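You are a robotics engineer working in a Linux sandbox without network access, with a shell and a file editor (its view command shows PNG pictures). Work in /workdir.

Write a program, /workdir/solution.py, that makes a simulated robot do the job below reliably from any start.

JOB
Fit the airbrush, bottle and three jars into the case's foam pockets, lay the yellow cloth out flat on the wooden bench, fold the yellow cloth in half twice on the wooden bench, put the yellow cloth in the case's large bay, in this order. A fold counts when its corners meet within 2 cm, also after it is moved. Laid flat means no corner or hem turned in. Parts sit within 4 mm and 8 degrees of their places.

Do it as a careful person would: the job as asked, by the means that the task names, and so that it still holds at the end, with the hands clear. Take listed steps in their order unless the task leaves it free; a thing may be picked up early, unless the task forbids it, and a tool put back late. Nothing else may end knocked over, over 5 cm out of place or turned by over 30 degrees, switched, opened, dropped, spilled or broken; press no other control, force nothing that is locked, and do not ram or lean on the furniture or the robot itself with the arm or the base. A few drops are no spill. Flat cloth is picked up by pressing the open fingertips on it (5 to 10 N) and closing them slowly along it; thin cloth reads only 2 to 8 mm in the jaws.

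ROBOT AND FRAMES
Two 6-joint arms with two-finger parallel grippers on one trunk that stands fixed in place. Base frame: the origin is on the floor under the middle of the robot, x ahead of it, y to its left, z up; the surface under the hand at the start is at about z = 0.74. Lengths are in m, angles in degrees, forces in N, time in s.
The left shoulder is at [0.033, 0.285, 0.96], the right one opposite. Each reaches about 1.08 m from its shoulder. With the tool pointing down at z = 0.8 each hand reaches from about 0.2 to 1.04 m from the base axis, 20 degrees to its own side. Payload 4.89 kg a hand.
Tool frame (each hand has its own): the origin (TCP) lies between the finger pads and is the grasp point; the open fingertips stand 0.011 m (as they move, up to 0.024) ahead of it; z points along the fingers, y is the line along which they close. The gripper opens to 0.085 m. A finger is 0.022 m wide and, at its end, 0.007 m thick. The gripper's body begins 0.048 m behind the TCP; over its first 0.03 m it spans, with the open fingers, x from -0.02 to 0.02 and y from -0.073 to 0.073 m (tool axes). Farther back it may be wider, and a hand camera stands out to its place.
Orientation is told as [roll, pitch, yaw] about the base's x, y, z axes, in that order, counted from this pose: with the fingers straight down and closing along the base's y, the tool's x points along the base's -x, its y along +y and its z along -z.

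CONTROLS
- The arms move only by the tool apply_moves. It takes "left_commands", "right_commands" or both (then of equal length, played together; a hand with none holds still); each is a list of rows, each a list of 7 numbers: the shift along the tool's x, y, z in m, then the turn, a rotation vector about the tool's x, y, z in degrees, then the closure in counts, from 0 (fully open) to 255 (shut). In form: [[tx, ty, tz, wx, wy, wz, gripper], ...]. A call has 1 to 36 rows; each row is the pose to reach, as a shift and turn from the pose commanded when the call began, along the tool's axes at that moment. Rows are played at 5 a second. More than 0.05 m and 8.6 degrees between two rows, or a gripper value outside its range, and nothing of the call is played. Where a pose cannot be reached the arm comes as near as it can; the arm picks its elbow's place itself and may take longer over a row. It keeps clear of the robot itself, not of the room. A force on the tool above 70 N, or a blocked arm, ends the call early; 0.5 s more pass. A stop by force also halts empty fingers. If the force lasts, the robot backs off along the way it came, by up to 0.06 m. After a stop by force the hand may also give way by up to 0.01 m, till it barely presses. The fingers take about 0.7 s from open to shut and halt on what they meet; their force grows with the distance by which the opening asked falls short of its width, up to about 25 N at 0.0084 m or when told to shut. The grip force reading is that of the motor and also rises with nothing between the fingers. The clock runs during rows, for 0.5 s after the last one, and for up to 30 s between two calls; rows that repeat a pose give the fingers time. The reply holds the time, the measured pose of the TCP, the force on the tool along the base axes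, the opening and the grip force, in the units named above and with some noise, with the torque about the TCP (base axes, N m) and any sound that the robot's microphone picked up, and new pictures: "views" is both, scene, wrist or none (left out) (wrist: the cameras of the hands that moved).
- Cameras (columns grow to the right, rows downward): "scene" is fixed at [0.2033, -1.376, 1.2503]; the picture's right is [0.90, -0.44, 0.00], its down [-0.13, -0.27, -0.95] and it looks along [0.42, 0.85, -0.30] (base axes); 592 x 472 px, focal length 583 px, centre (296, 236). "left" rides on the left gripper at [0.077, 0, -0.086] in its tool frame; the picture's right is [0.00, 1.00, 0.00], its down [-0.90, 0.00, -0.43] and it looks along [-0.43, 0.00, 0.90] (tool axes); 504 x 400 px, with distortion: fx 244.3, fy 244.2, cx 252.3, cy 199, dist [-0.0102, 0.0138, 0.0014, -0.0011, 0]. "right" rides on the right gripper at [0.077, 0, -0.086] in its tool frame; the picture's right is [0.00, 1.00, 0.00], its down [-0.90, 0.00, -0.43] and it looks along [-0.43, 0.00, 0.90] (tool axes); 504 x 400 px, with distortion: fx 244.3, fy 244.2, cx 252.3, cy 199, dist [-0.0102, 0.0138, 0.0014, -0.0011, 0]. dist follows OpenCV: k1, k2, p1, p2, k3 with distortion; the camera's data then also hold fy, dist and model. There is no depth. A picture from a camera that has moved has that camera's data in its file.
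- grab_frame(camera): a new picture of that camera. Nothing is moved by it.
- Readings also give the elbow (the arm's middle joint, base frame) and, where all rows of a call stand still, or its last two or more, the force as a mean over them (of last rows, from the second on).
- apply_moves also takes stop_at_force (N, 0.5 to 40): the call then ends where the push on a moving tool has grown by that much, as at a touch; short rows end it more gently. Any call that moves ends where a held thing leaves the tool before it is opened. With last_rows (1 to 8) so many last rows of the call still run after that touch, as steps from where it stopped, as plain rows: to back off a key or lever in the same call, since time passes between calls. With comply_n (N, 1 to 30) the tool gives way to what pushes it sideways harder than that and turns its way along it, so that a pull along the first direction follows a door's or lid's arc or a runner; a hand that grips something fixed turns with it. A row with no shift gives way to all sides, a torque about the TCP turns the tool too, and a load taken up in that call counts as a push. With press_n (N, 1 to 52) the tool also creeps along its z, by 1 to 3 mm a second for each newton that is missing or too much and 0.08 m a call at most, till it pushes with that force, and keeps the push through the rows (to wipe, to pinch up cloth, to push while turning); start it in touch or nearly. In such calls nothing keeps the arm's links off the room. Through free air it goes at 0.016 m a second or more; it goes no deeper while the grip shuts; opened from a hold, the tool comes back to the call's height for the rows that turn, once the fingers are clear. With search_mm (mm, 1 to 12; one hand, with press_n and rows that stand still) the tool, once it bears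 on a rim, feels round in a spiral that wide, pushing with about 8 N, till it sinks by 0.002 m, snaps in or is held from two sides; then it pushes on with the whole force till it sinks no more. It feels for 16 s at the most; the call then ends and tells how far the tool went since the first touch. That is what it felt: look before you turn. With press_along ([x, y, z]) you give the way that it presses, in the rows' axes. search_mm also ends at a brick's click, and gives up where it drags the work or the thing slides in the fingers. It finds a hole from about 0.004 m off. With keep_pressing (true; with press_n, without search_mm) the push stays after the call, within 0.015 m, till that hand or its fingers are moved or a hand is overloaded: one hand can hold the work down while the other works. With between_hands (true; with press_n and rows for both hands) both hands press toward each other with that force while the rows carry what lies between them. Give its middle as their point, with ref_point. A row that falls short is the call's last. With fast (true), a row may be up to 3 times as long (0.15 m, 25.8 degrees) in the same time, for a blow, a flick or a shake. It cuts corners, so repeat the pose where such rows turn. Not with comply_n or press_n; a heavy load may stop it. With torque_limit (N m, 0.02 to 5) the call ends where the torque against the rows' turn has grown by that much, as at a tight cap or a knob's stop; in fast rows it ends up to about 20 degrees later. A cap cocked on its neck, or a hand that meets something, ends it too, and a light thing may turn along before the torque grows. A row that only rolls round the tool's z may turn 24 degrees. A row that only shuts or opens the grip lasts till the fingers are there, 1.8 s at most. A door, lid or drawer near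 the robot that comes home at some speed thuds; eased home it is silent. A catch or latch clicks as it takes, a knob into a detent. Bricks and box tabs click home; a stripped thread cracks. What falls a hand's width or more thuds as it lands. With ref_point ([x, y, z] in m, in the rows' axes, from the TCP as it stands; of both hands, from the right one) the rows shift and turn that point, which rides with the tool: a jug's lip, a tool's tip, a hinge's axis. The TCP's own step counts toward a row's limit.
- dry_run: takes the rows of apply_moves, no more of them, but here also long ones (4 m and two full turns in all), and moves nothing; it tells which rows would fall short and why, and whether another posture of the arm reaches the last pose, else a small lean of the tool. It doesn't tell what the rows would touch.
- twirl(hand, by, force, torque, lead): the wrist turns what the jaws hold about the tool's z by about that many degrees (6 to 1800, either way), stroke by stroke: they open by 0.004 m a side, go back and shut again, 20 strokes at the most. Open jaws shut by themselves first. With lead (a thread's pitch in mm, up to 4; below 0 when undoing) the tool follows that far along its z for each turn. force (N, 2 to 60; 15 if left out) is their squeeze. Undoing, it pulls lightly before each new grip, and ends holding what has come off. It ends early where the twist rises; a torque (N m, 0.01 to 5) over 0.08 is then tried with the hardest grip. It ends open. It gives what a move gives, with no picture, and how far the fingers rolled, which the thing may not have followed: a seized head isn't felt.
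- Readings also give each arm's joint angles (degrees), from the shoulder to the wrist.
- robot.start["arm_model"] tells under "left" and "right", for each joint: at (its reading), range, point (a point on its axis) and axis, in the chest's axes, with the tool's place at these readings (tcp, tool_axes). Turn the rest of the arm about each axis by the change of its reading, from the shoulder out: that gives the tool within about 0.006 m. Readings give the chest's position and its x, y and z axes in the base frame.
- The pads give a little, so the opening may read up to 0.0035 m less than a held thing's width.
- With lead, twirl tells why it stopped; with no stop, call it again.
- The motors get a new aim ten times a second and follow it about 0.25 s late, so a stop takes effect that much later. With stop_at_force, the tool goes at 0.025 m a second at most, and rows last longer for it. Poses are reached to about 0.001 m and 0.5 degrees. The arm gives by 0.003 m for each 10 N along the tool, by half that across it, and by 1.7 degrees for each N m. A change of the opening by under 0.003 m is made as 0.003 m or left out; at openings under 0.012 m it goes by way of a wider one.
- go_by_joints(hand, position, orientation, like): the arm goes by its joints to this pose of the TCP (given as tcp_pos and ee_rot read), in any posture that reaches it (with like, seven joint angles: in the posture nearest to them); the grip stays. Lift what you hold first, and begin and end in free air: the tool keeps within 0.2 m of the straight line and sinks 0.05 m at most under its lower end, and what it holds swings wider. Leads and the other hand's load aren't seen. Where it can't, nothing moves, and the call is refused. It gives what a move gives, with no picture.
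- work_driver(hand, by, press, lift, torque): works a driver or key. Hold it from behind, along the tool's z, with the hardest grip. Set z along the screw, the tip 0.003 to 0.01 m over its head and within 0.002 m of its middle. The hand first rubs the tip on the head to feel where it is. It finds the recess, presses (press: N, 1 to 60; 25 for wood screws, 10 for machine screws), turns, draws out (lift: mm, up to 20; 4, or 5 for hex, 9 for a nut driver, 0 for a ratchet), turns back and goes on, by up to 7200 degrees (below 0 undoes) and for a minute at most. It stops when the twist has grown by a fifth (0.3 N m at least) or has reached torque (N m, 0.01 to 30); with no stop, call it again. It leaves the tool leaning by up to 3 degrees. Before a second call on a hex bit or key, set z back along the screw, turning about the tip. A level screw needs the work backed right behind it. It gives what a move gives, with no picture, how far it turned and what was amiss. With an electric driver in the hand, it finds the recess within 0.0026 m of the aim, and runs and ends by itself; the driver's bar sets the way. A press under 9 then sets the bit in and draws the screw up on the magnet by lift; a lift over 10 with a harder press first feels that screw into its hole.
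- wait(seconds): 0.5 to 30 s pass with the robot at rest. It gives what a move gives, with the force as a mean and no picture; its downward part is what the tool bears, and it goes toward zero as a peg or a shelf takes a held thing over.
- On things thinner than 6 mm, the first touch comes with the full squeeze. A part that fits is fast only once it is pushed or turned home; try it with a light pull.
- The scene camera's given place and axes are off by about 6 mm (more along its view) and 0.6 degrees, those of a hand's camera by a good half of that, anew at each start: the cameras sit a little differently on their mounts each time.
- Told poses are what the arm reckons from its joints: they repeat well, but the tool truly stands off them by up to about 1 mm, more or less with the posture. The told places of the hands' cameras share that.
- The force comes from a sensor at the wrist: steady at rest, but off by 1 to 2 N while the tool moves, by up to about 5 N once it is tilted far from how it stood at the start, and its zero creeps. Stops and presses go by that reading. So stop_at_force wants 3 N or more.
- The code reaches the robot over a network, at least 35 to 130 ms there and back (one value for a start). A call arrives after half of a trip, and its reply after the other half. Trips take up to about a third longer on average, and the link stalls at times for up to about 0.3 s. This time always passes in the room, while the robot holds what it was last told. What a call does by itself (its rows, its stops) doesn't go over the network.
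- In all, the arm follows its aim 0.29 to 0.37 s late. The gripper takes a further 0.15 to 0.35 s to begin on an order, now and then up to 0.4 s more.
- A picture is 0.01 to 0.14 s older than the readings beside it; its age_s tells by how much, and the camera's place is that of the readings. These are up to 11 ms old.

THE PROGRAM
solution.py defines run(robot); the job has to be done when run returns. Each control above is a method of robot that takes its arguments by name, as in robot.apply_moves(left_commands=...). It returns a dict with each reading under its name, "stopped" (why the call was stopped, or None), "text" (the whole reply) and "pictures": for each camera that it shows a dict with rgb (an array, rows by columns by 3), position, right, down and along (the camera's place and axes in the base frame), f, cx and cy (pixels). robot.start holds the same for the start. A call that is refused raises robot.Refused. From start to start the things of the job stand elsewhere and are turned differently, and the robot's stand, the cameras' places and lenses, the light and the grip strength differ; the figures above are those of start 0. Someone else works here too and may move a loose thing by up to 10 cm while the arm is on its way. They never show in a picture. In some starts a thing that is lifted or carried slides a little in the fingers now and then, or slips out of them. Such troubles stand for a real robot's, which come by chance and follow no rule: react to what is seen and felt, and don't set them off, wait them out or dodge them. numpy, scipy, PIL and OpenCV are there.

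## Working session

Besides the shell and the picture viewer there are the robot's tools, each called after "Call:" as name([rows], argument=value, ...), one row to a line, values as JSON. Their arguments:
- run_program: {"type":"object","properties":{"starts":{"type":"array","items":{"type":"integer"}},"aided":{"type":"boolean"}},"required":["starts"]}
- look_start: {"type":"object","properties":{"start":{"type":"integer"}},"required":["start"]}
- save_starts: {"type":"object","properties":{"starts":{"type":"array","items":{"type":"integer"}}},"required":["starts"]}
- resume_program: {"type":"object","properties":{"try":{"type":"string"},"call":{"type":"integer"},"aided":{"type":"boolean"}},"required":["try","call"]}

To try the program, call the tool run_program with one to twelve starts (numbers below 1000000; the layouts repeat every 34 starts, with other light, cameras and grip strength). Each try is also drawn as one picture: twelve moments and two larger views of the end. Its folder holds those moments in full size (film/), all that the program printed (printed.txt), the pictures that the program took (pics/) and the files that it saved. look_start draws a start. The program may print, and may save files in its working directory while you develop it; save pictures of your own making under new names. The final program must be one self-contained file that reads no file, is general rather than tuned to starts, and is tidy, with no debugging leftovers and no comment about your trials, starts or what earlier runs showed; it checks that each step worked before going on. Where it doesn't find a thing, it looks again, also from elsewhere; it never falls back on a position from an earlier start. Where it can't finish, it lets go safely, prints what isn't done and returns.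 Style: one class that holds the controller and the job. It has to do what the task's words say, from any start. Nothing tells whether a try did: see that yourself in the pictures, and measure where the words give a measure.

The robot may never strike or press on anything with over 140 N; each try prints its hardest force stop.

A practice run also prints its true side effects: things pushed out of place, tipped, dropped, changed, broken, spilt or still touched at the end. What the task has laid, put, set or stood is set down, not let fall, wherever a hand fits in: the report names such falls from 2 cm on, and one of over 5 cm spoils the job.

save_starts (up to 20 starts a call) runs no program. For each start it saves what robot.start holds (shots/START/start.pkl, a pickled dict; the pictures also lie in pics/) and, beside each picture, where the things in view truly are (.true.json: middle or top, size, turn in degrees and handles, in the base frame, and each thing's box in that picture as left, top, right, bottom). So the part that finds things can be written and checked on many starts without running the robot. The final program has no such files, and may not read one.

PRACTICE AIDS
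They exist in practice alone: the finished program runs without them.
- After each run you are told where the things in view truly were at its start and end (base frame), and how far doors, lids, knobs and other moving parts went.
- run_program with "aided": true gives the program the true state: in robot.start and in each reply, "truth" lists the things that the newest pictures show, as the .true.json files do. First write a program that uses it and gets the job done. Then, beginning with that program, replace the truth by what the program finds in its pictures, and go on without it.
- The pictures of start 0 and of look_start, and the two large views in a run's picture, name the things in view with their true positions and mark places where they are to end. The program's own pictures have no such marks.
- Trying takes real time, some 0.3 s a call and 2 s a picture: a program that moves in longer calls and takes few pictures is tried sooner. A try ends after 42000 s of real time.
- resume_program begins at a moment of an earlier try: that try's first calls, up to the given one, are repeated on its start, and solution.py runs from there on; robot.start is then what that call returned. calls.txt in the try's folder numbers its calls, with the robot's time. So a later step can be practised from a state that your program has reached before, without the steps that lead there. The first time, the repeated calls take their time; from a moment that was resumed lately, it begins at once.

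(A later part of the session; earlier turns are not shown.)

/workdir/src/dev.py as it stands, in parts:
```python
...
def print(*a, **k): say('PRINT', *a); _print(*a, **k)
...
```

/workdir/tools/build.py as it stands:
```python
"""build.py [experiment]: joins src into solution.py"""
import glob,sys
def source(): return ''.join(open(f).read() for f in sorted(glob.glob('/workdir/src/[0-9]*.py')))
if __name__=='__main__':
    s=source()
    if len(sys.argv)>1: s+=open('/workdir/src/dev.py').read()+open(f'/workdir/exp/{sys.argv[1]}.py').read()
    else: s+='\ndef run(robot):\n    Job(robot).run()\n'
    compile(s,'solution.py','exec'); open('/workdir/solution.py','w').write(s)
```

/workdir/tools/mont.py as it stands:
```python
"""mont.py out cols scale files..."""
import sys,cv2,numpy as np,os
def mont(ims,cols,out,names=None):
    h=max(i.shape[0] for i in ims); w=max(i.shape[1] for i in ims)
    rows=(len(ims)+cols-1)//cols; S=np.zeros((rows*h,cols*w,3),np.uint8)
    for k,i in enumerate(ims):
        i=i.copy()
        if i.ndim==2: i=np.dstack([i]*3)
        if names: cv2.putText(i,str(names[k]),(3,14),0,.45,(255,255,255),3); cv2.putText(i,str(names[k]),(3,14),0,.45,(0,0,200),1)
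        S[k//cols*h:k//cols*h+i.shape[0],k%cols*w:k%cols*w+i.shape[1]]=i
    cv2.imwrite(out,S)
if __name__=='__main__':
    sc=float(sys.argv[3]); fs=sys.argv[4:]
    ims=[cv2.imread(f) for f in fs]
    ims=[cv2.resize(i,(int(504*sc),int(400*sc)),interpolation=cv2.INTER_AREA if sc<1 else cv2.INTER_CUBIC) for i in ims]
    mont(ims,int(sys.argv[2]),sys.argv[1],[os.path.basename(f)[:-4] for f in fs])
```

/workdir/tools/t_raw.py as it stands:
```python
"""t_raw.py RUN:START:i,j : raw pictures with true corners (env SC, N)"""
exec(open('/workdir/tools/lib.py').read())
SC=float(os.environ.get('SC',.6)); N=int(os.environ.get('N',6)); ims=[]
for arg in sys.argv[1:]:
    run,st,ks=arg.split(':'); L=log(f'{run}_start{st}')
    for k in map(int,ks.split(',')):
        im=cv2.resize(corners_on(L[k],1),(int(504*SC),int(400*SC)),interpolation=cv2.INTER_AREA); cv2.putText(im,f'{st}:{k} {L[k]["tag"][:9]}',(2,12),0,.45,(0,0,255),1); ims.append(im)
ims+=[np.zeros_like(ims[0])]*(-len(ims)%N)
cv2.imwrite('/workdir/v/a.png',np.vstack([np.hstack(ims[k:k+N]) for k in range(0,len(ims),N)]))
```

```bash
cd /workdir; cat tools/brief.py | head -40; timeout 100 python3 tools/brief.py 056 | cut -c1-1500
```

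```text
"""One line a cloth step."""
import sys,re,glob
run=sys.argv[1]
for d in [f'runs/{run}_start{s}' for s in sys.argv[2:]] or sorted(glob.glob(f'runs/{run}_start*')):
    out=[]
    for l in open(d+'/dev.txt'):
        w=l.split()
        if l.startswith('DRAG'): out.append(w[1][:4]+re.search(r'out (\S+)',l)[1]+('L' if 'lean 22' in l else '')+('1' if 0 else ''))
        elif l.startswith('OVER'): out.append('OVER')
        elif l.startswith('TUG'): out.append('T'+(w[3]+'/'+w[-1] if w[1]=='True' else 'x'))
        elif l.startswith('DRAW'): out.append('D'+(w[3]+'/'+w[7] if w[1]=='True' else 'x'))
        elif l.startswith('PINCH') and w[2]=='False': out.append('MISS'+w[1])
        elif l.startswith('PINCH scoop'): out.append('scoop')
        elif l.startswith('FELT'): out.append('F'+w[1]+w[3][0]+w[5][0])
        elif l.startswith('PUSH'): out.append('P'+w[1][0])
        elif l.startswith('SHAPE'): out.append(f'#{w[1]}:{w[3]}')
        elif l.startswith('NEAT') and 'True' in l: out.append(f'<{w[1]}{w[4][0]}{w[6][0]}>')
        elif l.startswith('PRINT') and out: out.append('!'+' '.join(w[3:7]))
    print(d[-7:],' '.join(out))
tart102 Pb #57:0.19 open['left', #67:0.42 spre-180L #71:0.90 D95/-133.0 #72:0.93 D1/0.0 #73:0.96 D91/0.0 #74:0.98 D-0/-133.0 #75:1.01 D1/133.0 #76:1.00 <0TF> F0TF #77:1.00 fold-90 #81:0.51 <1TF> F1FF #82:0.52 F1FF #83:0.52 !the cloth's corners weren't #113:0.16 !the cloth has slipped #119:0.23 !the cloth's corners weren't #149:0.16 !time is up')
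tart104 #80:0.19 open['left', #90:0.50 spre-180 #94:0.88 D95/-133.0 #95:0.88 D6/0.0 #96:0.89 T9/85 #97:0.94 D9/133.0 #98:0.92 Tx spre-20 #102:0.90 D161/133.0 #103:0.91 D73/0.0 #104:0.92 T164/76 #105:0.96 D162/0.0 #106:0.95 T-17/55 #107:0.97 Dx spre-180 #111:0.91 D93/133.0 #112:0.93 D7/-133.0 #113:1.00 D9/0.0 #114:0.98 T11/100 #115:0.99 T8/101 #116:1.01 <0TF> F0TF #117:1.01 fold-90 #121:0.54 <1TF> F1TF #122:0.55 scoop #125:0.28 !the cloth's corners weren't #155:0.17 open['left', #165:0.44 spre-180 #169:0.86 D91/-133.0 #170:0.86 D177/0.0 #171:0.85 !time is up')
tart106 #174:0.19 open['left', #188:0.50 spre-180L #192:0.71 spre-180L #196:0.94 D1/0.0 #197:1.00 <0TT> F0FT #198:1.01 F0TT #199:1.01 fold-90 #203:0.52 <1TT> F1TF #204:0.53 scoop #207:0.26 <2TT> F2TF #208:0.26 scoop #212:0.23 #213:0.23 <2TT> F2TF #214:0.23 !3636 17.7 !every part is in
tart107 Pb Pc #67:0.20 open['left', #85:0.51 spre-10 #89:0.86 spre170L #93:0.93 D88/133.0 #94:0.98 <0FT> <0FT> D-1/0.0 #95:0.96 T1/52 #96:1.01 <0TT> F0TT #97:1.02 fold-90 #101:0.52 <1TT> F1TT #102:0.52 scoop #105:0.27 <2TT> F2TT #106:0.27 scoop #110:0.23 #111:0.25 <2TT> F2FT #112:0.26 F2TT #113:0.26 !3853 13.9 Pc
tart109 Pb Pc #85:0.18 open['left', #95:0.50 spre0 #99:0.88 D93/133.0 #100:0.90 D4/0.0 #101:0.98 D94/0.0 #102:0.98 <0FT> <0FT> Tx Tx spre-180L #106:0.86 D7/133.0 #107:0.89 D93/-133.0 #108:0.89 Tx spre-180L #112:0.85 D178/0.0 #113:0.91 Dx Tx Tx spre-180L #117:0.93 D173/-133.0 #118:0.94 D84/133.0 #119:0.97 D171/0.0 #120:0.97 Tx Tx spre-180L #124:0.95 D4/0.0 #125:0.96 D5/-133.0 #126:0.97 T4/94 #127:1.01 <0TT> F0TT #129:1.01 fold-90 #133:0.52 <1TT> F1TT #134:0.52 scoop #137:0.27 <2TT> F2FT #138:0.27 F2TF #139:0.28 !the case isn't where #148:0.28 !the cloth has slipped #150:0.20 open['left', #169:0.46 spre0 #173:0.46 open['left', #187:0.45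 !time is up')
tart110 Pb Pc #71:0.16 open['left', #89:0.53 spre-180 #93:0.63 spre-20 #97:0.93 D161/133.0 #98:0.99 <0TF> F0FF #99:0.99 F0TF #100:1.01 fold-90 #104:0.51 <1TT> F1TF #105:0.52 scoop #108:0.26 <2TT> F2FF #109:0.27 F2FF #110:0.27 open['left', #121:0.41 spre-180 #125:0.81 spre-20 #129:0.99 D159/133.0 #130:1.01 Dx T158/101 #131:1.02 Dx T-20/80 #132:1.02 Dx spre-20 #136:1.00 D161/133.0 #137:1.02 Dx T162/96 #138:1.03 Dx Tx spre-180 #142:0.92 D90/133.0 #143:0.94 D5/-133.0 #144:1.01 D6/133.0 #145:0.99 <0TF> F0FF #146:1.00 F0TF #147:1.00 fold-90 #151:0.52 <1TT> F1TF #152:0.52 scoop #155:0.26 <2TT> F2TT #156:0.27 scoop #160:0.24 #161:0.25 <2TT> F2FT #162:0.27 F2TF #163:0.27 !7752 23.0 !time is up')
tart113 Pb Pc #59:0.20 open['left', #69:0.54 spre-180L #73:0.68 spre-10 #77:0.85 T-166/29 #79:0.88 spre-180L #83:0.92 D6/0.0 #84:0.92 D95/133.0 #85:0.94 T-1/93 #86:0.97 D178/133.0 #87:0.96 Tx spre-180L #91:0.94 D3/0.0 #92:0.99 D93/0.0 #93:1.00 T6/94 #94:1.01 D179/133.0 #95:1.01 T-179/98 #96:1.02 spre-180L #100:0.94 D179/0.0 #101:1.00 <0TF> F0TF #102:1.02 fold-90 #106:0.53 <1TF> F1FF #107:0.53 F1TF #108:0.53 MISSscoop #110:0.51 <1TF> F1FF #111:0.52 F1FF #112:0.52 !the cloth's corners weren't #142:0.17 open['left', #152:0.41 !no free corner of #154:0.44 !time is up')
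tart115 #67:0.20 open['left', #77:0.48 spre-180L #81:0.73 spre170L #86:0.96 D164/0.0 #87:1.00 D74/0.0 #88:1.00 <0TF> F0TF #89:1.00 fold-90 #93:0.51 <1TT> F1TT #94:0.51 scoop #97:0.26 <2TT> F2TT #98:0.26 scoop #102:0.24 #103:0.26 <2TT> F2TT #104:0.25 !2950 15.8
tart117 #67:0.18 open['left', #81:0.45 spre-180L #85:0.83 D2/0.0 #86:0.89 D1/-133.0 #87:0.89 T4/80 #88:0.95 D4/133.0 #89:0.95 Tx spre0 #93:0.92 D6/0.0 #94:0.94 D6/-133.0 #95:0.93 T-173/86 #96:0.96 D8/133.0 #97:0.95 Tx spre-180L #101:0.95 D171/0.0 #102:0.98 D81/133.0 #103:0.99 T-7/101 #104:1.00 T-6/61 #105:0.99 spre-180L #109:0.91 D2/0.0 #110:0.90 D2/-133.0 #111:0.92 D4/133.0 #112:0.93 T4/86 #113:0.95 D95/0.0 #114:0.94 Tx spre0 #118:0.94 D88/0.0 #119:0.94 D177/0.0 #120:0.94 T178/101 #121:0.96 D88/133.0 #122:0.96 Tx open['left', #132:0.51 spre-180L #136:0.85 D177/133.0 #137:0.87 D91/0.0 #138:0.89 D90/-133.0 #139:0.90 spre-180L #143:0.94 D179/0.0 #144:1.01 <0TT> F0TT #146:1.02 fold-90 #150:0.53 <1TF> F1FF #151:0.54 F1FF #152:0.53 open['left', #166:0.53 spre-180L #170:0.91 T171/90 #171:0.96 D179/133.0 #172:0.97 D103/0.0 #173:0.99 D15/0.0 #174:0.99 T14/98 #175:1.00 <0TF> !time is up')
tart119 Pb #83:0.17 open['left', #99:0.47 spre-180L #103:0.91 D90/-133.0 #104:0.92 D-180/133.0 #105:0.95 D3/0.0 #106:0.98 D93/0.0 #107:0.99 T-178/77 #108:1.00 Tx spre-180L #112:0.93 D1/133.0 #113:0.97 D91/-133.0 #114:0.97 T-10/71 #115:0.99 D178/133.0 #116:0.99 T-180/99 #117:1.00 spre-180L #121:0.91 D3/0.0 #122:0.98 D93/-133.0 #123:0.98 T13/80 #124:1.00 T-178/95 #125:1.00 spre0 #129:0.96 D176/0.0 #130:0.98 D87/133.0 #131:0.98 T169/74 #132:0.99 D4/133.0 #133:0.99 T-84/61 #134:1.00 spre0 #138:0.94 D3/-133.0 #139:0.99 D92/133.0 #140:0.99 T6/76 #141:1.00 Tx open['left', #151:0.40 spre-180L #155:0.71 spre-180L #159:0.88 D175/-133.0 #160:0.90 D89/-133.0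 #161:0.92 D2/0.0 #162:0.94 D91/133.0 #163:0.97 D93/0.0 #164:0.96 T-87/61 #165:0.97 Tx spre0 #169:0.99 D85/133.0 #170:0.99 D173/-133.0 #171:1.00 T-6/99 #172:1.00 Tx spre-180L #176:0.99 D90/-133.0 #177:0.99 D2/133.0 #178:0.99 T179/96 #179:1.00 Tx spre-180L !time is up')
tart122 Pb Pc #71:0.19 open['left', #81:0.46 spre0 #85:0.43 open['left', #95:0.52 !no free corner of #97:0.53 open['left', #107:0.51 !no free corner of #109:0.52 open['left', #119:0.49 spre0 #123:0.74 T-179/55 #124:0.93 D1/133.0 #125:0.93 D91/0.0 #126:0.93 T-89/57 #127:0.94 spre0 #131:1.01 <0TT> F0TT #132:1.02 fold-90 #136:0.52 <1TT> F1TT #137:0.53 scoop #140:0.26 <2TT> F2TT #141:0.26 scoop #145:0.23 #146:0.24 <2FT> !time is up')
tart123 Pb Pc #63:0.22 open['left', #81:0.51 spre170L #85:0.78 Tx spre-10 #89:0.89 D82/133.0 #90:0.92 D78/-133.0 #91:0.94 D173/-133.0 #92:0.99 <0FT> <0FT> D174/0.0 #93:0.99 T174/99 #94:1.01 <0FT> <0FT> Tx spre170L #98:0.96 D173/0.0 #99:1.00 <0TT> F0TT #100:1.01 fold-90 #104:0.54 <1TF> F1FF #105:0.53 F1FF #106:0.54 !the cloth's corners weren't #141:0.16 !time is up')
```

```bash
cd /workdir; cat runs/063_start117/printed.txt; grep "  look" runs/063_start117/dev.txt; cat src/09_shape.py; sed -n 60,168p src/dev.py | cut -c1-260
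```

```text
folded [[762,116,11],[744,125,1],[426,140,3],[428,133,1]] sides [22,318,8,335] 0.5
-0.12 pinch 2 0.05 left w 6.0 88
0.12 scoop 0.0003 0.041 left w 2.4 50
-0.06 scoop 0.001 0.041 left w 11.1 46
0.06 pinch 2 0.025 left w 0.0 52
0 scoop 0.0006 0.022 left w 0.0 39
end [[755,149,2],[744,162,1],[433,162,3],[421,152,7]] sides [17,311,16,334] 0.48
real 382
  look 0 left see_cloth call 3
  look 1 right pinched call 11
  look 2 scene hanging call 15
  look 3 left dragged call 18
  look 4 left see_cloth tops call 23
  look 5 scene folded call 25
  look 6 left held call 33
  look 7 left landed call 36
  look 8 left held call 47
  look 9 left held call 59
  look 10 left held call 71
  look 11 left landed call 74
  look 12 left held call 85
  look 13 left see_cloth tops call 92
  look 14 scene end call 94
def yellowness(view):
    """How much of each pixel the yellow cloth fills, from 0 to 1."""
    mask, pale = yellow(view) & view.seen, 1 - np.exp(view.blue)
    if mask.sum() < 100:
        return np.zeros(mask.shape)
    return np.maximum(np.clip(pale / np.median(pale[mask]), 0, 1) * grown(mask, 2), ~grown(~mask, 2))


def cloth_shape(views, z, around, reach=0.33):
    """The cloth's outline on a level, near a place; None where the views don't show it.

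    The rim's points are in order; those that border on what is hidden aren't sure."""
    grid = np.stack(np.mgrid[-reach:reach:SHAPE_STEP, -reach:reach:SHAPE_STEP, 0:1], axis=-1)[:, :, 0] + at_height(around, 0)
    level = from_above(views, yellowness, z, grid)
    found = patches(np.nan_to_num(level) > 0.5, 0.001 / SHAPE_STEP ** 2)
    if not found:
        return None
    mask = ndimage.binary_fill_holes(found[0])
    column, row = max(cv2.findContours(mask.astype(np.uint8), cv2.RETR_EXTERNAL, cv2.CHAIN_APPROX_NONE)[0], key=len)[:, 0].T
    hidden = grown(np.pad(np.isnan(level), 1, constant_values=True), 3)[1:-1, 1:-1]
    rim = ndimage.gaussian_filter1d(grid[row, column], 0.8, axis=0, mode="wrap")
    return Record(rim=rim, sure=~hidden[row, column], inner=grid[mask], middle=grid[mask].mean(axis=0), area=mask.sum() * SHAPE_STEP ** 2,
                  shade=lambda points: np.log(from_above(views, lambda view: view.light, z, points)))


def tips(shape):
    """The outline's pointed places: each with its direction, its angle, and how straight its two sides are."""
    rim, count = shape.rim, len(shape.rim)
    near, far = (int(length / SHAPE_STEP / 1.1) for length in (0.008, 0.04))
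    before, after = np.roll(rim, far, axis=0) - rim, np.roll(rim, -far, axis=0) - rim
    bulge = np.cross(before, after)[:, 2] * np.sign(np.cross(rim - shape.middle, before)[:, 2].sum())
    angle = np.degrees(np.arctan2(bulge, (before * after).sum(axis=1))) % 360 + 1e-6 * np.arange(count)
    found = []
    for k in np.flatnonzero((angle < 135) & (angle == ndimage.minimum_filter1d(angle, 2 * far + 1, mode="wrap")) & shape.sure):
        sides = [rim[(k + way * np.arange(near, far + near)) % count] for way in (-1, 1)]
        ways = [unit(side[-4:].mean(axis=0) - side[:4].mean(axis=0)) for side in sides]
        crooked = max(np.abs(np.cross(side - side.mean(axis=0), way)[:, 2]).max() for side, way in zip(sides, ways))
        crossing = meet([side.mean(axis=0) for side in sides], ways)[0]
        blunt = float(np.linalg.norm(rim - crossing, axis=1).min())
        found.append(Record(p=crossing if blunt < 0.008 else rim[k], out=-unit(ways[0] + ways[1]), angle=degrees_between(*ways),
                            flaw=blunt + 2 * crooked))
    return found


def bounds(shape):
    """The rectangle that the outline follows best: its middle, axes and size, and how far the outline strays from it."""
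    points = shape.rim[shape.sure]
    middle, size, yaw = cv2.minAreaRect((1000 * shape.rim[:, :2]).astype(np.float32))
    box = lambda x: box_at(x[:2], x[2], x[3:], 0)
    x = optimize.least_squares(lambda x: outside(box(x), points), [*np.divide(middle, 1000), yaw, *np.divide(size, 1000)],
                               loss="soft_l1", f_scale=0.001, x_scale=[1, 1, 300, 1, 1]).x
    axes, strays = turn(UP, x[2]), outside(box(x), points)
    corners = at_height(x, 0) + np.array([(1, 1, 0), (-1, 1, 0), (-1, -1, 0), (1, -1, 0)]) * [x[3], x[4], 0] / 2 @ axes.T
    return Record(middle=at_height(x, 0), axes=axes, size=x[3:] + SHAPE_STEP, corners=corners, excess=float(strays.max()), lack=float(-strays.min()),
                  blunt=np.linalg.norm(points - corners[:, None], axis=2).min(axis=1))


def nearest_side(box, way):
    """The direction from a rectangle's middle to the side that lies most that way, and how far off that side is."""
    k = int(np.argmax(np.abs(way @ box.axes[:, :2])))
    return box.axes[:, k] * np.sign(way @ box.axes[:, k]), box.size[k] / 2


def corner_of(shape, a, b):
    """The outline's corner toward two directions that are square to each other: as far out in each as the outline gets near it."""
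    near = shape.rim[np.linalg.norm(shape.rim - shape.rim[np.argmax(shape.rim @ (a + b))], axis=1) < 0.02]
    return a * (near @ a).max() + b * (near @ b).max()


def hanging_tip(views, rise):
    """The lowest corner of hanging cloth, from views all round in axes whose z points down; None where they don't show it.

    Gives its length, the place to take it so far above its tip, and the level direction in which it lies there."""
    masks = [(patches(yellow(view) & view.seen, 1500) or [None])[0] for view in views]
    if any(mask is None for mask in masks):
        return None
    sights = [rays(view, np.argwhere(mask)[:, ::-1]) for view, mask in zip(views, masks)]
    origins = np.array([view.origin for view in views])
    lowest = np.array([unit(d[d[:, 2] > d[:, 2].max() - 0.005].mean(axis=0)) for d in sights])
    misses = lambda p: np.linalg.norm(np.cross(p - origins, lowest), axis=1)
    groups = [list(group) for size in (2, 3, 4) for group in itertools.combinations(range(len(views)), size)]
    tip = min((meet(origins[group], lowest[group])[0] for group in groups), key=lambda p: np.minimum(misses(p), 0.009).sum() + 0.1 * misses(p).sum())
    across, middles, widths = [], [], []
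    for origin, d in zip(origins, sights):
        ahead = unit((tip - origin) * [1, 1, 0])
        points = origin + d * ((tip - origin) @ ahead / (d @ ahead))[:, None] - tip
        across.append(np.cross(UP, ahead))
        band = np.append(points[(np.abs(points[:, 2] + rise) < 0.002) & (np.abs(points @ across[-1]) < 0.06)] @ across[-1], 0)
        middles.append((band.max() + band.min()) / 2)
        widths.append(np.ptp(band))
    x, y, _ = np.transpose(across)
    _, even, odd = np.linalg.lstsq(np.c_[np.ones(len(x)), x * x - y * y, 2 * x * y], np.square(widths), rcond=None)[0]
    return Record(length=tip[2], grip=tip + np.linalg.lstsq(across, middles, rcond=None)[0] - rise * UP,
                  along=toward(heading([even, odd]) / 2), miss=float(np.sort(misses(tip))[-2]))


def roughness(tip):
    return tip.flaw + 2e-4 * abs(tip.angle - 90)


def sides(shape):
    """The outline's sides from corner to corner, each with how far it is from being one whole, flat hem."""
    found = []
    for a, b in itertools.combinations(tips(shape), 2):
        length, line = norm(a.p - b.p), unit(b.p - a.p)
        if 0.25 < length < 0.36 and 55 < degrees_between(a.out, b.out) < 125:
            inward = np.cross(UP, line) * np.sign(np.cross(UP, line) @ (shape.middle - a.p))
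            along, inside = ((shape.rim - a.p) @ np.transpose([line, inward])).T
            bow = np.abs(inside[(np.abs(along - length / 2) < length / 2 - 0.03) & (inside < 0.07)]).max(initial=0)
            band = a.p + np.moveaxis(np.mgrid[0.008:length - 0.008:0.003, 0.006:0.045:0.003], 0, -1) @ [line, inward]
            steps = np.abs(np.diff(ndimage.gaussian_filter(shape.shade(band), [2, 0.6]), axis=1))
            ruffle = np.nan_to_num(steps, nan=0.02).max(axis=1).mean()
            fault = (max(abs(length - 0.334) - 0.004, 0) + 0.3 * max(ruffle - 0.017, 0) + 0.3 * max(bow - 0.004, 0)
                     + sum(max(tip.flaw - 0.006, 0) + 4e-4 * max(abs(tip.angle - 90) - 4, 0) for tip in (a, b)))
            found.append(Record(ends=(a, b), middle=(a.p + b.p) / 2, inward=inward, length=length, fault=fault))
    return found


def crossings(shape, point, way):
    """Where a line through a point crosses the outline, ahead and behind."""
    near = shape.rim[np.abs((shape.rim - point) @ np.cross(UP, way)) < 0.012]
    offsets = (near - point) @ way
    return point + np.outer([np.median(np.append(offsets[side * offsets > 0], 0)) for side in (1, -1)], way)


def neat(shape, folds, slack):
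    """Whether the outline is that of the cloth lying flat, or folded so many times; slack widens what is let pass."""
    box = bounds(shape)
    off = np.sort(box.size) / (CLOTH_SIDE * np.array([(1, 1), (0.5, 1), (0.5, 0.5)][folds]) + 0.004) - 1
    if folds:
        return bool(off.max() < 0.042 * slack and off.min() > -0.058 * slack and max(box.excess, box.lack) < 0.014 * slack)
    return bool(off.max() < 0.035 * slack and off.min() > -0.028 * slack and max(box.excess, box.lack) < 0.008 * slack and box.blunt.max() < 0.011 * slack)


def rim_of(corners):
    """Points round a level polygon, and a few within it."""
    corners = np.c_[corners, np.zeros(len(corners))]
    return np.vstack([corners, (corners + corners.mean(axis=0)) / 2, along_lines(np.stack([corners, np.roll(corners, -1, axis=0)], axis=1), 0.03)[0]])


def oblong(behind, length, width):
    return rim_of([(-behind, width / 2), (-behind, -width / 2), (length - behind, -width / 2), (length - behind, width / 2)])


def squared(pose, line):
    """A pose turned about the vertical, the shorter way, till its jaws close square to a line."""
    return pose[0], turn(UP, wrap(2 * (heading(line) - heading(pose[1][:, 0]))) / 2) @ pose[1]


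def moved(stands, shift):
    return {hand: (p + shift, R) for hand, (p, R) in stands.items()}


def on_edge(edge, R, out, lean, opening=0.0):
    """The pose of a hand that is leaned toward out, with the end of its other side's pad at edge."""
    axes = turn(np.cross(UP, out), lean) @ R
    return edge - axes @ [0, -np.sign(R[:, 1] @ out) * opening / 2, finger_reach(opening)], axes


        say('TAKE', s.versus(part), grip.hand, 'slant', grip.slant, 'gap %.3f' % grip.gap); super().take(part, grip); say('TOOK', s.opening(grip.hand))
    def lower(s, hand, pose):
        d = super().lower(hand, pose); say('LOWER', mm(d), s.force(hand)); return d
    def misfit(s, index, views):
        part = super().misfit(index, views); say('SITS', index, part and s.versus(part)); return part
    def stands_empty(s, index, views):
        e = super().stands_empty(index, views)
        if e: say('EMPTY', index)
        return e
    def corners(s):
        c = s.true('yellow cloth')
        return np.array(c[0]['own_corners']) if c and 'own_corners' in c[0] else None
    def state(s):
        """true measures: sides, diagonals, pair gaps, spread"""
        C = s.corners()
        if C is None: return None
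        d = lambda i, k: norm(C[i] - C[k]); sides = np.array([d(i, (i + 1) % 4) for i in range(4)]); diag = np.array([d(0, 2), d(1, 3)])
        pairs = min(sides[[0, 2]], sides[[1, 3]], key=max)
        return Record(C=C, sides=sides, diag=diag, pairs=pairs, spread=max(*sides, *diag), open=s.true('yellow cloth')[0].get('lies_open'))
    def tell(s, tag):
        t = s.state()
        if t: say('TRUE', tag, 'open', t.open, 'sides', mm(t.sides).round(), 'diag', mm(t.diag).round(), 'z', mm(t.C[:, 2] - .74).round(), 'spread %.0f' % (1000 * t.spread), *([mm(t.C - [*t.C.mean(0)[:2], .74]).round().astype(int).tolist()] if t.spread < .08 e
    def near(s, hands):
        C = s.corners()
        if C is None: return ''
        out = []
        for h in hands:
            p, R = s.pose(h); k = int(np.linalg.norm(C - p, axis=1).argmin()); out.append(f'{h[0]} c{k} {mm((C[k] - p) @ R).round()} w={mm(s.opening(h))}')
        return ' | '.join(out)
    def see_cloth(s, *a, **k):
        sh = super().see_cloth(*a, **k); b = bounds(sh)
        say('SHAPE', len(s.log) - 1, 'area %.2f sure %.2f' % (sh.area / CLOTH_SIDE ** 2, sh.sure.mean()), 'size', mm(b.size), 'ex %.1f lack %.1f' % (1000 * b.excess, 1000 * b.lack), 'blunt', mm(b.blunt),
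            'tips', [(round(t.angle), round(1000 * t.flaw)) for t in tips(sh)])
        say('FREE %.0f' % (1000 * s.free(sh.rim).min())); s.tell('seen'); return sh
    def find_tip(s, holder):
        t = super().find_tip(holder); C = s.corners(); p, R = s.pose(holder)
        say('TIP', holder, 'len %.3f miss %.3f' % (t.length, t.miss), 'grip', mm(t.grip).round(), 'along %.0f' % heading(t.along), *(['true', mm((C[C[:, 2].argmin()] - p) @ R).round(), s.near([holder])] if C is not None else [])); return t
    def take_tip(s, holder, tip):
        ok = super().take_tip(holder, tip); say('TOOKTIP', ok, [mm(s.opening(h)) for h in HANDS]); return ok
    def stretch(s):
        super().stretch(); say('STRETCH %.3f' % s.span())
    def pinch(s, grips, opening, force=8):
        ok = super().pinch(grips, opening, force); s.look(list(grips)[-1], 'pinched')
        say('PINCH', sys._getframe(1).f_code.co_name, ok, [(h[0], mm(g[0][:2]).round().tolist(), round(heading(g[1][:, 1]))) for h, g in grips.items()], s.near(grips) or ['w=%.1f' % mm(s.opening(h)) for h in grips]); return ok
    def scoop(s, stands, out, layers):
        ok = super().scoop(stands, out, layers); w = ['w=%.1f' % mm(s.opening(h)) for h in stands]
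        for h in stands: s.look(h, 'scooped'); s.rel('scooped', h)
        say('PINCH', 'scoop', ok, [(h[0], mm(g[0][:2]).round().tolist()) for h, g in stands.items()], 'out %.0f' % heading(out), *w); return ok
    def rel(s, tag, hand):
        C = s.corners(); p, R = s.pose(hand)
        if C is not None: say('REL', tag, hand, 'w', mm(s.opening(hand)), mm((C - p) @ R).round().tolist(), 'spread %.0f' % (1000 * s.state().spread))
    def pat(s, place, out, slide):
        h = min(HANDS, key=lambda hand: norm(s.pose(hand)[0] - place)); s.rise(HANDS); s.look(h, 'released'); s.tell('released'); super().pat(place, out, slide)
    def feel(s, hand, foot, *a):
        z = super().feel(hand, foot, *a); s.felt.append(round(1000 * (z - foot[0][2]), 1)); return z
    def corner_is_true(s, corner, a, b, layers):
        s.felt = []; ok = super().corner_is_true(corner, a, b, layers); C = s.corners()
        rel = [] if C is None else [mm([(c - corner) @ a, (c - corner) @ b, c[2] - s.ground(corner)]).round().astype(int).tolist() for c in sorted(C, key=lambda c: norm(at_height(c, 0) - corner))[:layers]]
        say('FEEL', layers, ok, [float(x) for x in s.felt], str(rel).replace(' ', '')); return ok
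    def plan_draw(s, apex, out, aside, pulls):
        d = super().plan_draw(apex, out, aside, pulls)
        if len(pulls) > 1: say('APEX', d and (list(d[0]), mm([d[1] @ out, d[1] @ aside])))
        return d
    def plan_stow(s, box, spines, finish):
        plan = super().plan_stow(box, spines, finish)
        if sys._getframe(1).f_code.co_name == 'stow': say('STOW', finish, plan and (list(plan.stands), 'way %.0f out %.0f' % (heading(plan.way), heading(plan.out))))
        return plan
    def drag(s, lay):
        say('DRAG', sys._getframe(1).f_code.co_name, list(lay.hold), 'end', lay.end[:2], 'out %.0f swing %.0f lean %d gap %.3f' % (lay.out, lay.swing, lay.lean, getattr(lay, 'gap', 0)))
        s.why = sys._getframe(1).f_code.co_name; super().drag(lay)
        if s.why != 'open_out': s.look(list(lay.hold)[0], 'dragged'); s.tell('dragged')
    def carry_to(s, goals):
        ok = super().carry_to(goals)
        if sys._getframe(1).f_code.co_name == 'drag' and s.why == 'fold_once': s.look('scene', 'hanging'); s.tell('hanging')
        return ok
    def land(s, hands, back=0.0):
        super().land(hands, back); s.look(hands[0], 'landed')
    def smooth_out(s, out):
        say('SMOOTH outer_only False'); super().smooth_out(out)
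    def tug(s, side, *a):
        m = s.cloth_at; ok = super().tug(side, *a); say('TUG', ok, 'way %.0f led %.0f fault %.0f by %.0f' % (heading(-side.inward), heading(s.led), 1000 * side.fault, 1000 * norm(s.cloth_at - m)), 'place' * bool(a)); return ok
    def draw_flat(s, shape):
        ok = super().draw_flat(shape); d = ok and s.drawn[-1]
        say('DRAW', ok, *(['way %.0f led %.0f' % (heading(d.way), heading(s.led)), 'aside', mm(d.aside @ np.cross(UP, d.way)), 'by', [round(1000 * norm(e.shift)) for e in d.ends], 'F', [s.force(h)[2] for h in HANDS]] if ok else [])); return ok
    def spread(s, corners, shape, depth, *a):
        say('SIDES', [(round(heading(-x.inward)), round(1000 * x.fault)) for x in s.best_sides(shape)], 'try', round(heading(corners['left'].p + corners['right'].p - 2 * shape.middle)), 'lengthwise' * any(a[:1]), 'over' * any(a[1:]))
        ok = super().spread(corners, shape, depth, *a)
        if ok and s.folded_back: say('OVER')
        return ok
    def push(s, name, *a, **k):
        m = s.boxes[name].middle; super().push(name, *a, **k); say('PUSH', name, mm(s.boxes[name].middle - m))
    def cloth(s, cam='scene', tag=''):
        s.look(cam, tag); c = s.true('yellow cloth')[0]
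        say('CLOTH', tag, {k: c[k] for k in c if k not in ('name', 'box', 'corners')})
        return np.array(c['own_corners'])
    def save(s):
        say('TIME', round(time.time() - s.t0), {k: round(v) for k, v in s.robot.spent.items()}, 'cpu', round(time.process_time()), 'pictures', len(s.log))
        import resource; say('MEM', resource.getrusage(0).ru_maxrss // 1000)


def run(robot):
    j = Dev(robot)
    try:
        experiment(j)
    except Exception as e:
        import traceback; say(traceback.format_exc()); print('ERR', repr(e)[:120])
    finally:
        j.save()
```

```bash
cd /workdir; cat /tmp/dryall.out; for r in runs/056_start* runs/045_start*; do echo -n "${r: -8}: "; awk '/^SHAPE/{a=$4} /^PINCH bite/{w=$NF; printf "\n   a=%s %s :", a, w} /^TIP/{printf " %s", substr($4,2)} /^TOOKTIP/{gsub(/np.float64|[\[\](),]/,""); if($2=="False") printf "x"; else printf "(%s/%s)", $3,$4} /^STRETCH/{printf " S%s", substr($2,2)} /^PRINT trying/{printf " !%s", $6}' $r/dev.txt; echo; done 2>/dev/null | cut -c1-200 | head -90; grep -h "^TIME" runs/056_start*/dev.txt | cut -c1-160; for r in runs/056_start*; do grep "^   \[" $r/dev.txt | tail -1 | cut -c1-24; done | tr '\n' ' '
```

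```text
0 407 cpu 11 Pb38|open2:10/10 44|spre2:-180/-62L 40|draw1|free 33|fold2:-90/0 8|pat|turn -180|stow('r',69,0)|apex r-40/-12 []
1 452 cpu 11 Pb38|Pc117|open2:10/10 40|spre2:-180/-62L 47|draw1|free 43|fold2:-90/0 8|pat|turn -180|stow('l',-85,0)|apex r-40/-12|Pc117 []
2 396 cpu 10 open2:0/0 63|spre2:-180/-52 16|draw1|free 14|fold2:-90/0 15|pat|turn 0|stow('r',94,0)|apex r-45/-4 []
3 409 cpu 11 Pb38|open2:20/20 46|spre2:170/-82L 16|draw1|free 13|fold2:-90/10 13|pat|turn 0|stow('l',-104,0)|apex r-45/-4 []
4 394 cpu 11 open2:-10/-10 43|spre2:-180/-42L 32|draw1|free 28|fold2:-90/0 20|pat|turn 0|stow('l',-94,0)|apex r-45/-4 []
5 445 cpu 11 Pb38|Pc62|open2:-180/0 42|spre2:-10/42 27|draw1|free 25|fold2:-90/10 12|pat|turn -180|stow('r',-65,-180)|apex r-45/-4|Pc62 []
6 393 cpu 10 open2:0/0 41|spre2:-180/-52L 1|draw1|free -2|fold2:-90/0 12|pat|turn -180|stow('r',87,0)|apex r-40/-12 []
7 442 cpu 10 Pb38|Pc41|open2:-180/0 41|spre2:0/52 30|draw1|free 37|fold2:-90/0 15|pat|turn -180|stow('r',85,0)|apex r-40/-12|Pc41 []
8 446 cpu 11 Pb38|Pc115|open2:0/0 62|spre2:-180/-52 32|draw1|free 30|fold2:-90/0 10|pat|turn 0|stow('l',-79,0)|apex r-45/-4|Pc115 [('move/take_tip/find_diagonal', -0.017)]
9 453 cpu 11 Pb38|Pc122|open2:20/20 48|spre2:-180/-72L 53|draw1|free 57|fold2:-90/0 8|pat|turn -180|stow('r',89,-180)|apex r-45/-4|Pc122 []
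10 406 cpu 11 Pb38|open2:0/0 40|spre2:-180/-52L -22|draw0|tug1/69|free 15|fold2:-90/4 14|pat|turn -180|stow('r',78,0)|apex r-40/-12 []
11 437 cpu 11 Pb38|Pc48|open2:-10/-10 41|spre2:-180/-42L 22|draw1|free 15|fold2:-90/0 21|pat|turn 0|stow('r',105,0)|apex r-45/-5|Pc48 []
12 395 cpu 11 open2:0/0 53|spre2:-180/-52L 3|draw1|free 12|fold2:90/0 15|pat|turn -180|stow('r',-68,0)|apex r-45/-4 []
13 397 cpu 11 open2:0/0 55|spre2:170/-62L 26|draw1|free 19|fold2:-90/10 14|pat|turn -180|stow('r',-16,-180)|apex r-45/-5 []
14 444 cpu 11 Pb38|Pc57|open2:-180/0 43|spre2:0/52 43|draw1|free 39|fold2:90/0 30|pat|turn -180|stow('r',-71,0)|apex r-45/-4|Pc57 [('move/take_tip/find_diagonal', 0.003)]
15 401 cpu 11 open2:-10/-10 52|spre2:-180/-42L 44|draw1|free 40|fold2:-90/0 17|pat|turn 0|stow('l',-177,0)|apex r-45/-5 []
16 443 cpu 12 Pb38|Pc51|open2:0/0 41|spre2:-180/-52L 3|draw1|free 6|fold2:-90/0 15|pat|turn -180|stow('r',87,0)|apex r-40/-12|Pc51 []
17 394 cpu 10 open2:-10/-10 41|spre2:-180/-42L 28|draw1|free 26|fold2:-90/0 9|pat|turn 0|stow('r',105,0)|apex r-45/-5 []
18 444 cpu 10 Pb38|Pc40|open2:-180/0 41|spre2:0/52 32|draw1|free 32|fold2:-90/0 12|pat|turn 0|stow('r',98,0)|apex r-45/-4|Pc40 []
19 396 cpu 10 open2:-180/0 41|spre2:0/52 27|draw1|free 23|fold2:90/0 15|pat|turn -180|stow('r',-97,0)|apex r-45/-4 []
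20 444 cpu 11 Pb38|Pc59|open2:-180/0 42|spre2:0/52 42|draw1|free 42|fold2:-90/0 15|pat|turn -180|stow('r',-77,-180)|apex r-45/-4|Pc59 []
21 456 cpu 11 Pb38|Pc130|open2:-10/-10 78|spre2:-180/-42L 39|draw1|free 34|fold2:-90/0 13|pat|turn 0|stow('l',-80,0)|apex r-45/-4|Pc130 [('move/take_tip/find_diagonal', -0.017)]
22 396 cpu 11 open2:-10/-10 52|spre2:-180/-42L 19|draw1|free 16|fold2:-90/0 10|pat|turn -180|stow('r',81,0)|apex r-40/-12 []
23 440 cpu 11 Pb38|Pc39|open2:20/20 41|spre2:-180/32L 36|draw1|free 32|fold2:90/0 21|pat|turn -180|stow('r',-92,0)|apex r-45/-4|Pc39 []
start102: 
   a=0.19 w=4.0 : .333(3.6/1.7) .409(2.0/1.7) S.370 S.294
   a=0.52 w=5.3 : .331(2.6/5.0) .281(2.3/2.6) .277(2.3/2.6) .281(2.3/2.6) .282(2.3/2.6) .277(2.3/4.0) .288(2.3/3.3) !corners
   a=0.16 w=5.0 : .260(4.3/39.3) !has
   a=0.23 w=5.0 : .237(4.3/3.3) .295(3.3/3.3) .282(3.3/2.3) .285(2.6/2.3) .298(2.6/2.0) .285(2.6/2.0) .299(2.6/2.6) !corners
   a=0.16 w=9.2 :
start104:  !met
   a=0.19 w=2.0 : .375(2.0/1.6) .421(2.0/1.6) S.386 S.308 S.288
   a=0.28 w=4.4 : .352(2.7/2.4) .308(2.7/2.7) .286(3.2/2.7) .289(3.2/5.2) .284(2.7/4.4) .303(2.7/4.8) .281(3.2/2.4) !corners
   a=0.17 w=5.2 : .228(1.2/4.8) .405(1.2/1.6) S.366 S.287
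start106:  !was !was !was
   a=0.19 w=4.1 : .335(3.6/2.4) .371(1.5/2.4) .401(1.5/1.5) S.368 S.186
start107:  !couldn't
   a=0.20 w=7.0 : .235(4.5/1.6) .344(1.9/1.6) .321(1.9/1.9) .401(1.9/1.6) S.367 S.265
start109:  !missed !was
   a=0.18 w=2.5 : .405(2.5/1.5) .403(2.1/1.5) S.368 S.280 S.273 S.294 !isn't
   a=0.28 w=0.8 : !has
   a=0.20 w=4.0 : .162(4.0/4.0) .249(2.9/4.0) .297(2.9/2.5) .387(2.1/2.1) S.351 S.262
   a=0.46 w=2.9 : .394(2.9/2.1) .376(2.1/2.1) .392(1.5/1.5) S.358
start110: 
   a=0.16 w=5.5 : .278(5.3/8.0) .309(1.6/7.1) .376(1.6/1.6) .394(2.1/1.6) S.361 S.215
   a=0.27 w=4.4 : .195(3.9/8.0) .392(1.6/1.6) S.358 S.221 S.289
start113: 
   a=0.20 w=4.5 : .353(4.0/2.5) .400(2.0/2.5) S.364 S.273 S.286
   a=0.52 w=4.5 : .310(4.0/2.7) .292(7.3/2.7) .286(7.3/2.7) .280(4.5/2.7) .304(4.0/10.5) .329(3.5/3.2) .292(2.5/2.7) !corners
   a=0.17 w=11.5 : .390(3.2/2.0) .408(2.0/2.0) S.374 !corner
   a=0.44 w=4.0 : .418(2.7/2.0)
start115: 
   a=0.20 w=3.9 : .373(3.6/2.0) .398(2.0/2.0) S.363 S.293 S.279
start117: 
   a=0.18 w=4.5 : .259(3.6/2.4) .439x .450(2.1/2.4) S.414 S.274 S.290 S.281
   a=0.96 w=10.5 : .414(3.3/2.1) .402(2.1/2.1) S.367 S.288
   a=0.53 w=3.9 : .321(3.6/2.4) .303(2.1/2.4) .397(2.1/2.1) S.359 S.290
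start119:  !was !was
   a=0.17 w=8.3 : .138(7.3/2.3) .173(6.5/2.3) .450(2.1/2.3) S.408 S.298
   a=1.00 w=3.1 : .400(3.1/2.3) .399(2.1/2.3) S.358 S.264 S.261 S.294
start122: 
   a=0.19 w=2.1 : .440(2.1/2.1) .413(1.5/2.1) S.379 S.190
   a=0.43 w=2.4 : .395(2.4/2.1) .405(2.1/2.1) S.374 !corner
   a=0.53 w=2.7 : .396(2.7/1.5) .412(2.1/1.5) S.379 !corner
   a=0.52 w=3.3 : .377(1.5/3.3) .402(1.5/2.1) S.370 S.266
   a=0.24 w=6.9 : .180(4.8/3.6) .350(2.4/3.6) .281(2.1/2.4) .276(2.1/3.6) .270(3.9/3.6) .263(2.4/3.6)
start123: 
   a=0.22 w=1.6 : .437(1.6/1.9) .401x .414x .424(1.6/1.9) S.390 S.295 S.303
   a=0.54 w=4.5 : .322(3.5/2.9) .281x .282x .280x .282x .281x .281x !corners
   a=0.16 w=5.8 : .268(5.1/3.5) .271x .275x .276x .277x .279x
_start69: 
   a=0.19 w=4.3 : .221(4.3/1.9) .411(1.6/1.9) S.377 S.214
_start71:  !missed
   a=0.22 w=3.1 : .282(2.7/1.6) .394(1.6/1.6) S.359 S.269 S.266
_start74: 
   a=0.22 w=2.4 : .363(1.9/1.9) .410(1.6/1.9) S.374 S.204
   a=0.51 w=11.2 : .411(2.4/1.9) .420(1.9/1.9) S.385 S.292
_start76: 
   a=0.16 w=7.6 : .277(7.2/2.9) .331(2.0/2.9) .404(2.0/1.6) S.367 S.217 S.283
   a=0.27 w=6.5 : .171(4.0/3.6) .183(3.6/3.6) .199(1.6/3.2) .305(1.6/2.3) .346(2.0/2.3) .405(2.0/2.0) S.368 S.285 S.264
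_start77: 
   a=0.18 w=6.6 : .391(4.7/2.0) .411(2.0/2.0) S.376 S.296
_start78: 
   a=0.17 w=4.3 : .178(4.0/2.9) .421(1.9/1.9) S.385 S.225
_start80:  !was
   a=0.21 w=3.1 : .365(1.6/2.9) .407(1.6/1.6) S.369 S.282 S.282
   a=0.51 w=10.9 : .393x .404(1.6/2.9) .421(1.6/1.6) S.382 S.277
   a=0.25 w=3.1 : .233(1.6/3.1) .410(1.6/1.6) S.373 S.303
_start82: 
   a=0.17 w=4.0 : .351(3.6/2.0) .394(2.0/2.0) S.355 S.252 S.258
_start84:  !was !couldn't !couldn't
   a=0.19 w=10.0 : !cloth
   a=0.16 w=8.4 : .124(2.4/7.2) .385(2.0/2.4) S.350 S.199
_start86:  !missed
   a=0.25 w=7.2 : .292(3.6/1.5) .410(1.5/1.5) S.375 S.284 S.293
_start89:  !was !met !was
   a=0.22 w=4.0 : .315(3.2/1.5) .389x .403x .424(2.0/1.5) S.392 S.295 S.285 S.298 S.298 S.308 S.304 S.306 S.304 S.305
_start91: 
   a=0.27 w=2.3 : .371(1.9/2.3) .407(1.9/1.9) S.375 S.283
   a=0.32 w=3.4 : .226(3.0/4.2) .215(1.9/4.2) .386(1.9/1.9) S.350 !corner
   a=0.38 w=4.6 : .348(4.2/1.9) .409(1.9/1.9) S.371 S.288 S.292
TIME 7813 {'apply_moves': 6371, 'wait': 1135, 'grab_frame': 147} cpu 85 pictures 154
TIME 7814 {'apply_moves': 6545, 'wait': 912, 'grab_frame': 161} cpu 112 pictures 172
TIME 4315 {'apply_moves': 2795, 'wait': 501, 'grab_frame': 194} cpu 744 pictures 311
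TIME 3927 {'apply_moves': 3264, 'wait': 411, 'grab_frame': 97} cpu 84 pictures 118
TIME 7809 {'apply_moves': 6573, 'wait': 882, 'grab_frame': 163} cpu 115 pictures 188
TIME 7801 {'apply_moves': 6809, 'wait': 701, 'grab_frame': 126} cpu 95 pictures 164
TIME 7818 {'apply_moves': 6571, 'wait': 936, 'grab_frame': 157} cpu 87 pictures 160
TIME 2972 {'apply_moves': 2497, 'wait': 250, 'grab_frame': 70} cpu 80 pictures 107
TIME 7802 {'apply_moves': 6722, 'wait': 750, 'grab_frame': 154} cpu 103 pictures 176
TIME 7827 {'apply_moves': 6778, 'wait': 697, 'grab_frame': 136} cpu 130 pictures 183
TIME 7874 {'apply_moves': 6587, 'wait': 987, 'grab_frame': 154} cpu 88 pictures 173
TIME 7811 {'apply_moves': 6190, 'wait': 1308, 'grab_frame': 149} cpu 87 pictures 167
   [827 1632/7813] r [0.    [1002 1961/7814] l [0    [1164 1968/4315] l [0    [632 1215/3927] l [0.    [1038 1998/7809] l [0    [1046 1978/7801] r [0    [918 1757/7818] r [0.    [622 1177/2972] l [0.    [1110 2173/7802] l [0    [1071 2096/7827] l [0    [953 1787/7874] r [0.    [909 1614/7796] r [0. 
```

```bash
cd /workdir; cat tools/lib.py | head -40; cat > /tmp/trap.py <<'E'
import sys,pickle,numpy as np
sys.path.insert(0,'tools')
from scipy.spatial.transform import Rotation
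def load(r):
    f=open(f'runs/{r}/log2.pkl','rb');L=[]
    try:
        while 1:L.append(pickle.load(f))
    except EOFError: return L
for r,lo,hi in (('056_start102',84,112),('056_start104',126,154),('056_start113',113,141),('056_start123',107,125),('056_start122',147,170)):
    L=load(r); print(r); n=0
    for k in range(lo,min(hi,len(L))):
        e=L[k]
        if 'find_tip' not in e['tag']: continue
        n+=1
        if n%4!=0: continue
        c=[o for o in e['truth'] or [] if o['name']=='yellow cloth']
        if not c: continue
        C=np.array(c[0]['own_corners']); h='left' if e['cam']=='right' else 'right'
        p=np.array(e['reading'][h+'_tcp_pos']); R=Rotation.from_euler('xyz',e['reading'][h+'_ee_rot'],degrees=True).as_matrix()@np.diag([-1,1,-1])
        print(' ',k,h[0],str(np.round(1000*(C-p)@R).astype(int).tolist()).replace(' ',''))
E
timeout 60 python3 /tmp/trap.py; rm -f v/a.png; SC=.55 N=6 timeout 100 python3 tools/t_raw.py 056_start102:88,89,90,91,92,93,94,95,96,97,98,99
```

```text
import pickle,json,sys,glob,os
sys.path.insert(0,'/workdir/tools')
from mont import mont
import build
exec(build.source())
class Pic(dict):
    def __missing__(s,k):
        if k!='rgb': raise KeyError(k)
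        return np.ascontiguousarray(cv2.imread(s['file'])[...,::-1])
def log(run):
    d=f'/workdir/runs/{run}'
    if os.path.exists(d+'/log.pkl'): return woods(pickle.load(open(d+'/log.pkl','rb')))
    f=open(d+'/log2.pkl','rb'); L=[]
    try:
        while 1: L.append(pickle.load(f))
    except EOFError: pass
    files=sorted((x for x in glob.glob(d+'/pics/*.png') if not os.path.basename(x).startswith('000_')),key=lambda x:int(os.path.basename(x).split('_')[0]))
    if not glob.glob(d+'/pics/000_*'): files=files[len(files)-len(L):]
    for e,x in zip(L,files): e['pic']=Pic(e['pic'],file=x); assert e['cam'] in os.path.basename(x)
    L=L[:len(files)]
    W={e['cam']:e['wood'] for e in L if e['wood'] is not None}
    for e in L:
        if e['wood'] is None: e['wood']=W.get(e['cam'])
    return L
def bgr(v,sc=1):
    im=np.ascontiguousarray(v.rgb[...,::-1]); return im if sc==1 else cv2.resize(im,None,fx=sc,fy=sc,interpolation=cv2.INTER_AREA if sc<1 else cv2.INTER_CUBIC)
def true(e,name): return [o for o in (e['truth'] or []) if o['name']==name]
def corners_on(e,sc=1):
    v=as_view(e['pic']); im=bgr(v,sc); c=true(e,'yellow cloth')
    if c:
        for k,p in enumerate(project(v,c[0]['own_corners'])*sc):
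            cv2.circle(im,tuple(map(int,p)),4,(0,0,255),1); cv2.putText(im,str(k),(int(p[0])+5,int(p[1])),0,.4,(255,0,0),1)
    return im
def topview(e,mid,half=.22,res=.001,z=.742,mark=True):
    v=as_view(e['pic']); n=int(2*half/res); u=(np.arange(n)-n/2)*res
    P=np.stack(np.broadcast_arrays(mid[0]-u[:,None],mid[1]-u[None,:],z),-1); px=project(v,P).astype(np.float32)
    im=cv2.remap(bgr(v),px[...,0],px[...,1],cv2.INTER_CUBIC); c=true(e,'yellow cloth')
    if c and mark:
        for k,p in enumerate(c[0]['own_corners']):
            q=(int(n/2-(p[1]-mid[1])/res),int(n/2-(p[0]-mid[0])/res)); cv2.circle(im,q,3,(0,0,255),1); cv2.putText(im,f'{k}:{round((p[2]-.74)*1000)}',(q[0]+4,q[1]-3),0,.35,(255,0,0),1)
056_start102
  88 r [[52,-10,119],[46,-11,115],[-60,25,335],[-35,21,327]]
  92 l [[66,-5,229],[38,-8,238],[31,2,-4],[15,-13,-7]]
  96 r [[-32,-16,113],[-32,-12,76],[-102,14,270],[-46,3,273]]
  100 l [[58,9,226],[33,-10,241],[22,4,-41],[13,-14,6]]
  104 r [[-23,-13,123],[-26,-12,85],[-92,24,281],[-63,11,279]]
  108 l [[46,22,229],[36,10,229],[31,3,-35],[18,-15,-16]]
056_start104
  130 r [[-13,-19,340],[-30,-8,153],[-13,15,165],[-3,-31,358]]
  134 l [[10,0,11],[-64,-65,283],[3,-42,295],[14,-16,35]]
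  138 r [[-44,-6,291],[7,35,91],[-15,23,108],[-57,4,291]]
  142 l [[18,-2,36],[2,-23,288],[18,3,276],[19,1,26]]
  146 r [[-1,29,277],[-11,-1,62],[-46,-14,127],[-34,-22,291]]
  150 l [[0,-4,50],[6,-11,306],[43,40,264],[23,-1,14]]
056_start113
  117 l [[-49,58,295],[1,57,295],[34,15,18],[25,11,28]]
  121 r [[-9,-3,102],[15,-15,109],[-70,-11,295],[-77,28,279]]
  125 l [[17,60,244],[20,33,285],[23,-2,21],[14,3,-17]]
  129 r [[-2,7,103],[3,1,79],[-33,-17,272],[-70,26,285]]
  133 l [[32,19,274],[16,19,303],[1,-6,57],[25,0,7]]
  137 r [[10,25,109],[25,-14,84],[-23,-43,310],[-68,9,331]]
056_start123
  111 l [[-34,11,39],[-23,10,23],[-22,42,294],[-29,13,299]]
  115 r [[-58,42,284],[-71,-5,272],[3,-11,85],[2,-33,86]]
  119 r [[-56,44,283],[-72,-4,272],[2,-13,85],[-1,-34,86]]
  123 r [[-59,45,283],[-72,-6,272],[1,-14,86],[-2,-34,86]]
056_start122
  151 r [[-28,-12,132],[-34,7,121],[-26,13,116],[-12,-20,138]]
  155 l [[15,11,106],[-79,-18,354],[-50,26,345],[-8,-18,93]]
  159 r [[7,-38,232],[28,-5,-32],[2,0,29],[0,-32,271]]
  163 l [[-16,24,91],[-72,-11,282],[-46,23,281],[-5,14,82]]
  167 r [[13,-55,255],[26,-2,11],[15,-3,43],[18,-43,270]]Traceback (most recent call last):
  File "/workdir/tools/t_raw.py", line 5, in <module>
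    run,st,ks=arg.split(':'); L=log(f'{run}_start{st}')
    ^^^^^^^^^
ValueError: not enough values to unpack (expected 3, got 2)
```

View /workdir/v/a.png

```text
The path /workdir/v/a.png does not exist. Please provide a valid path.
```

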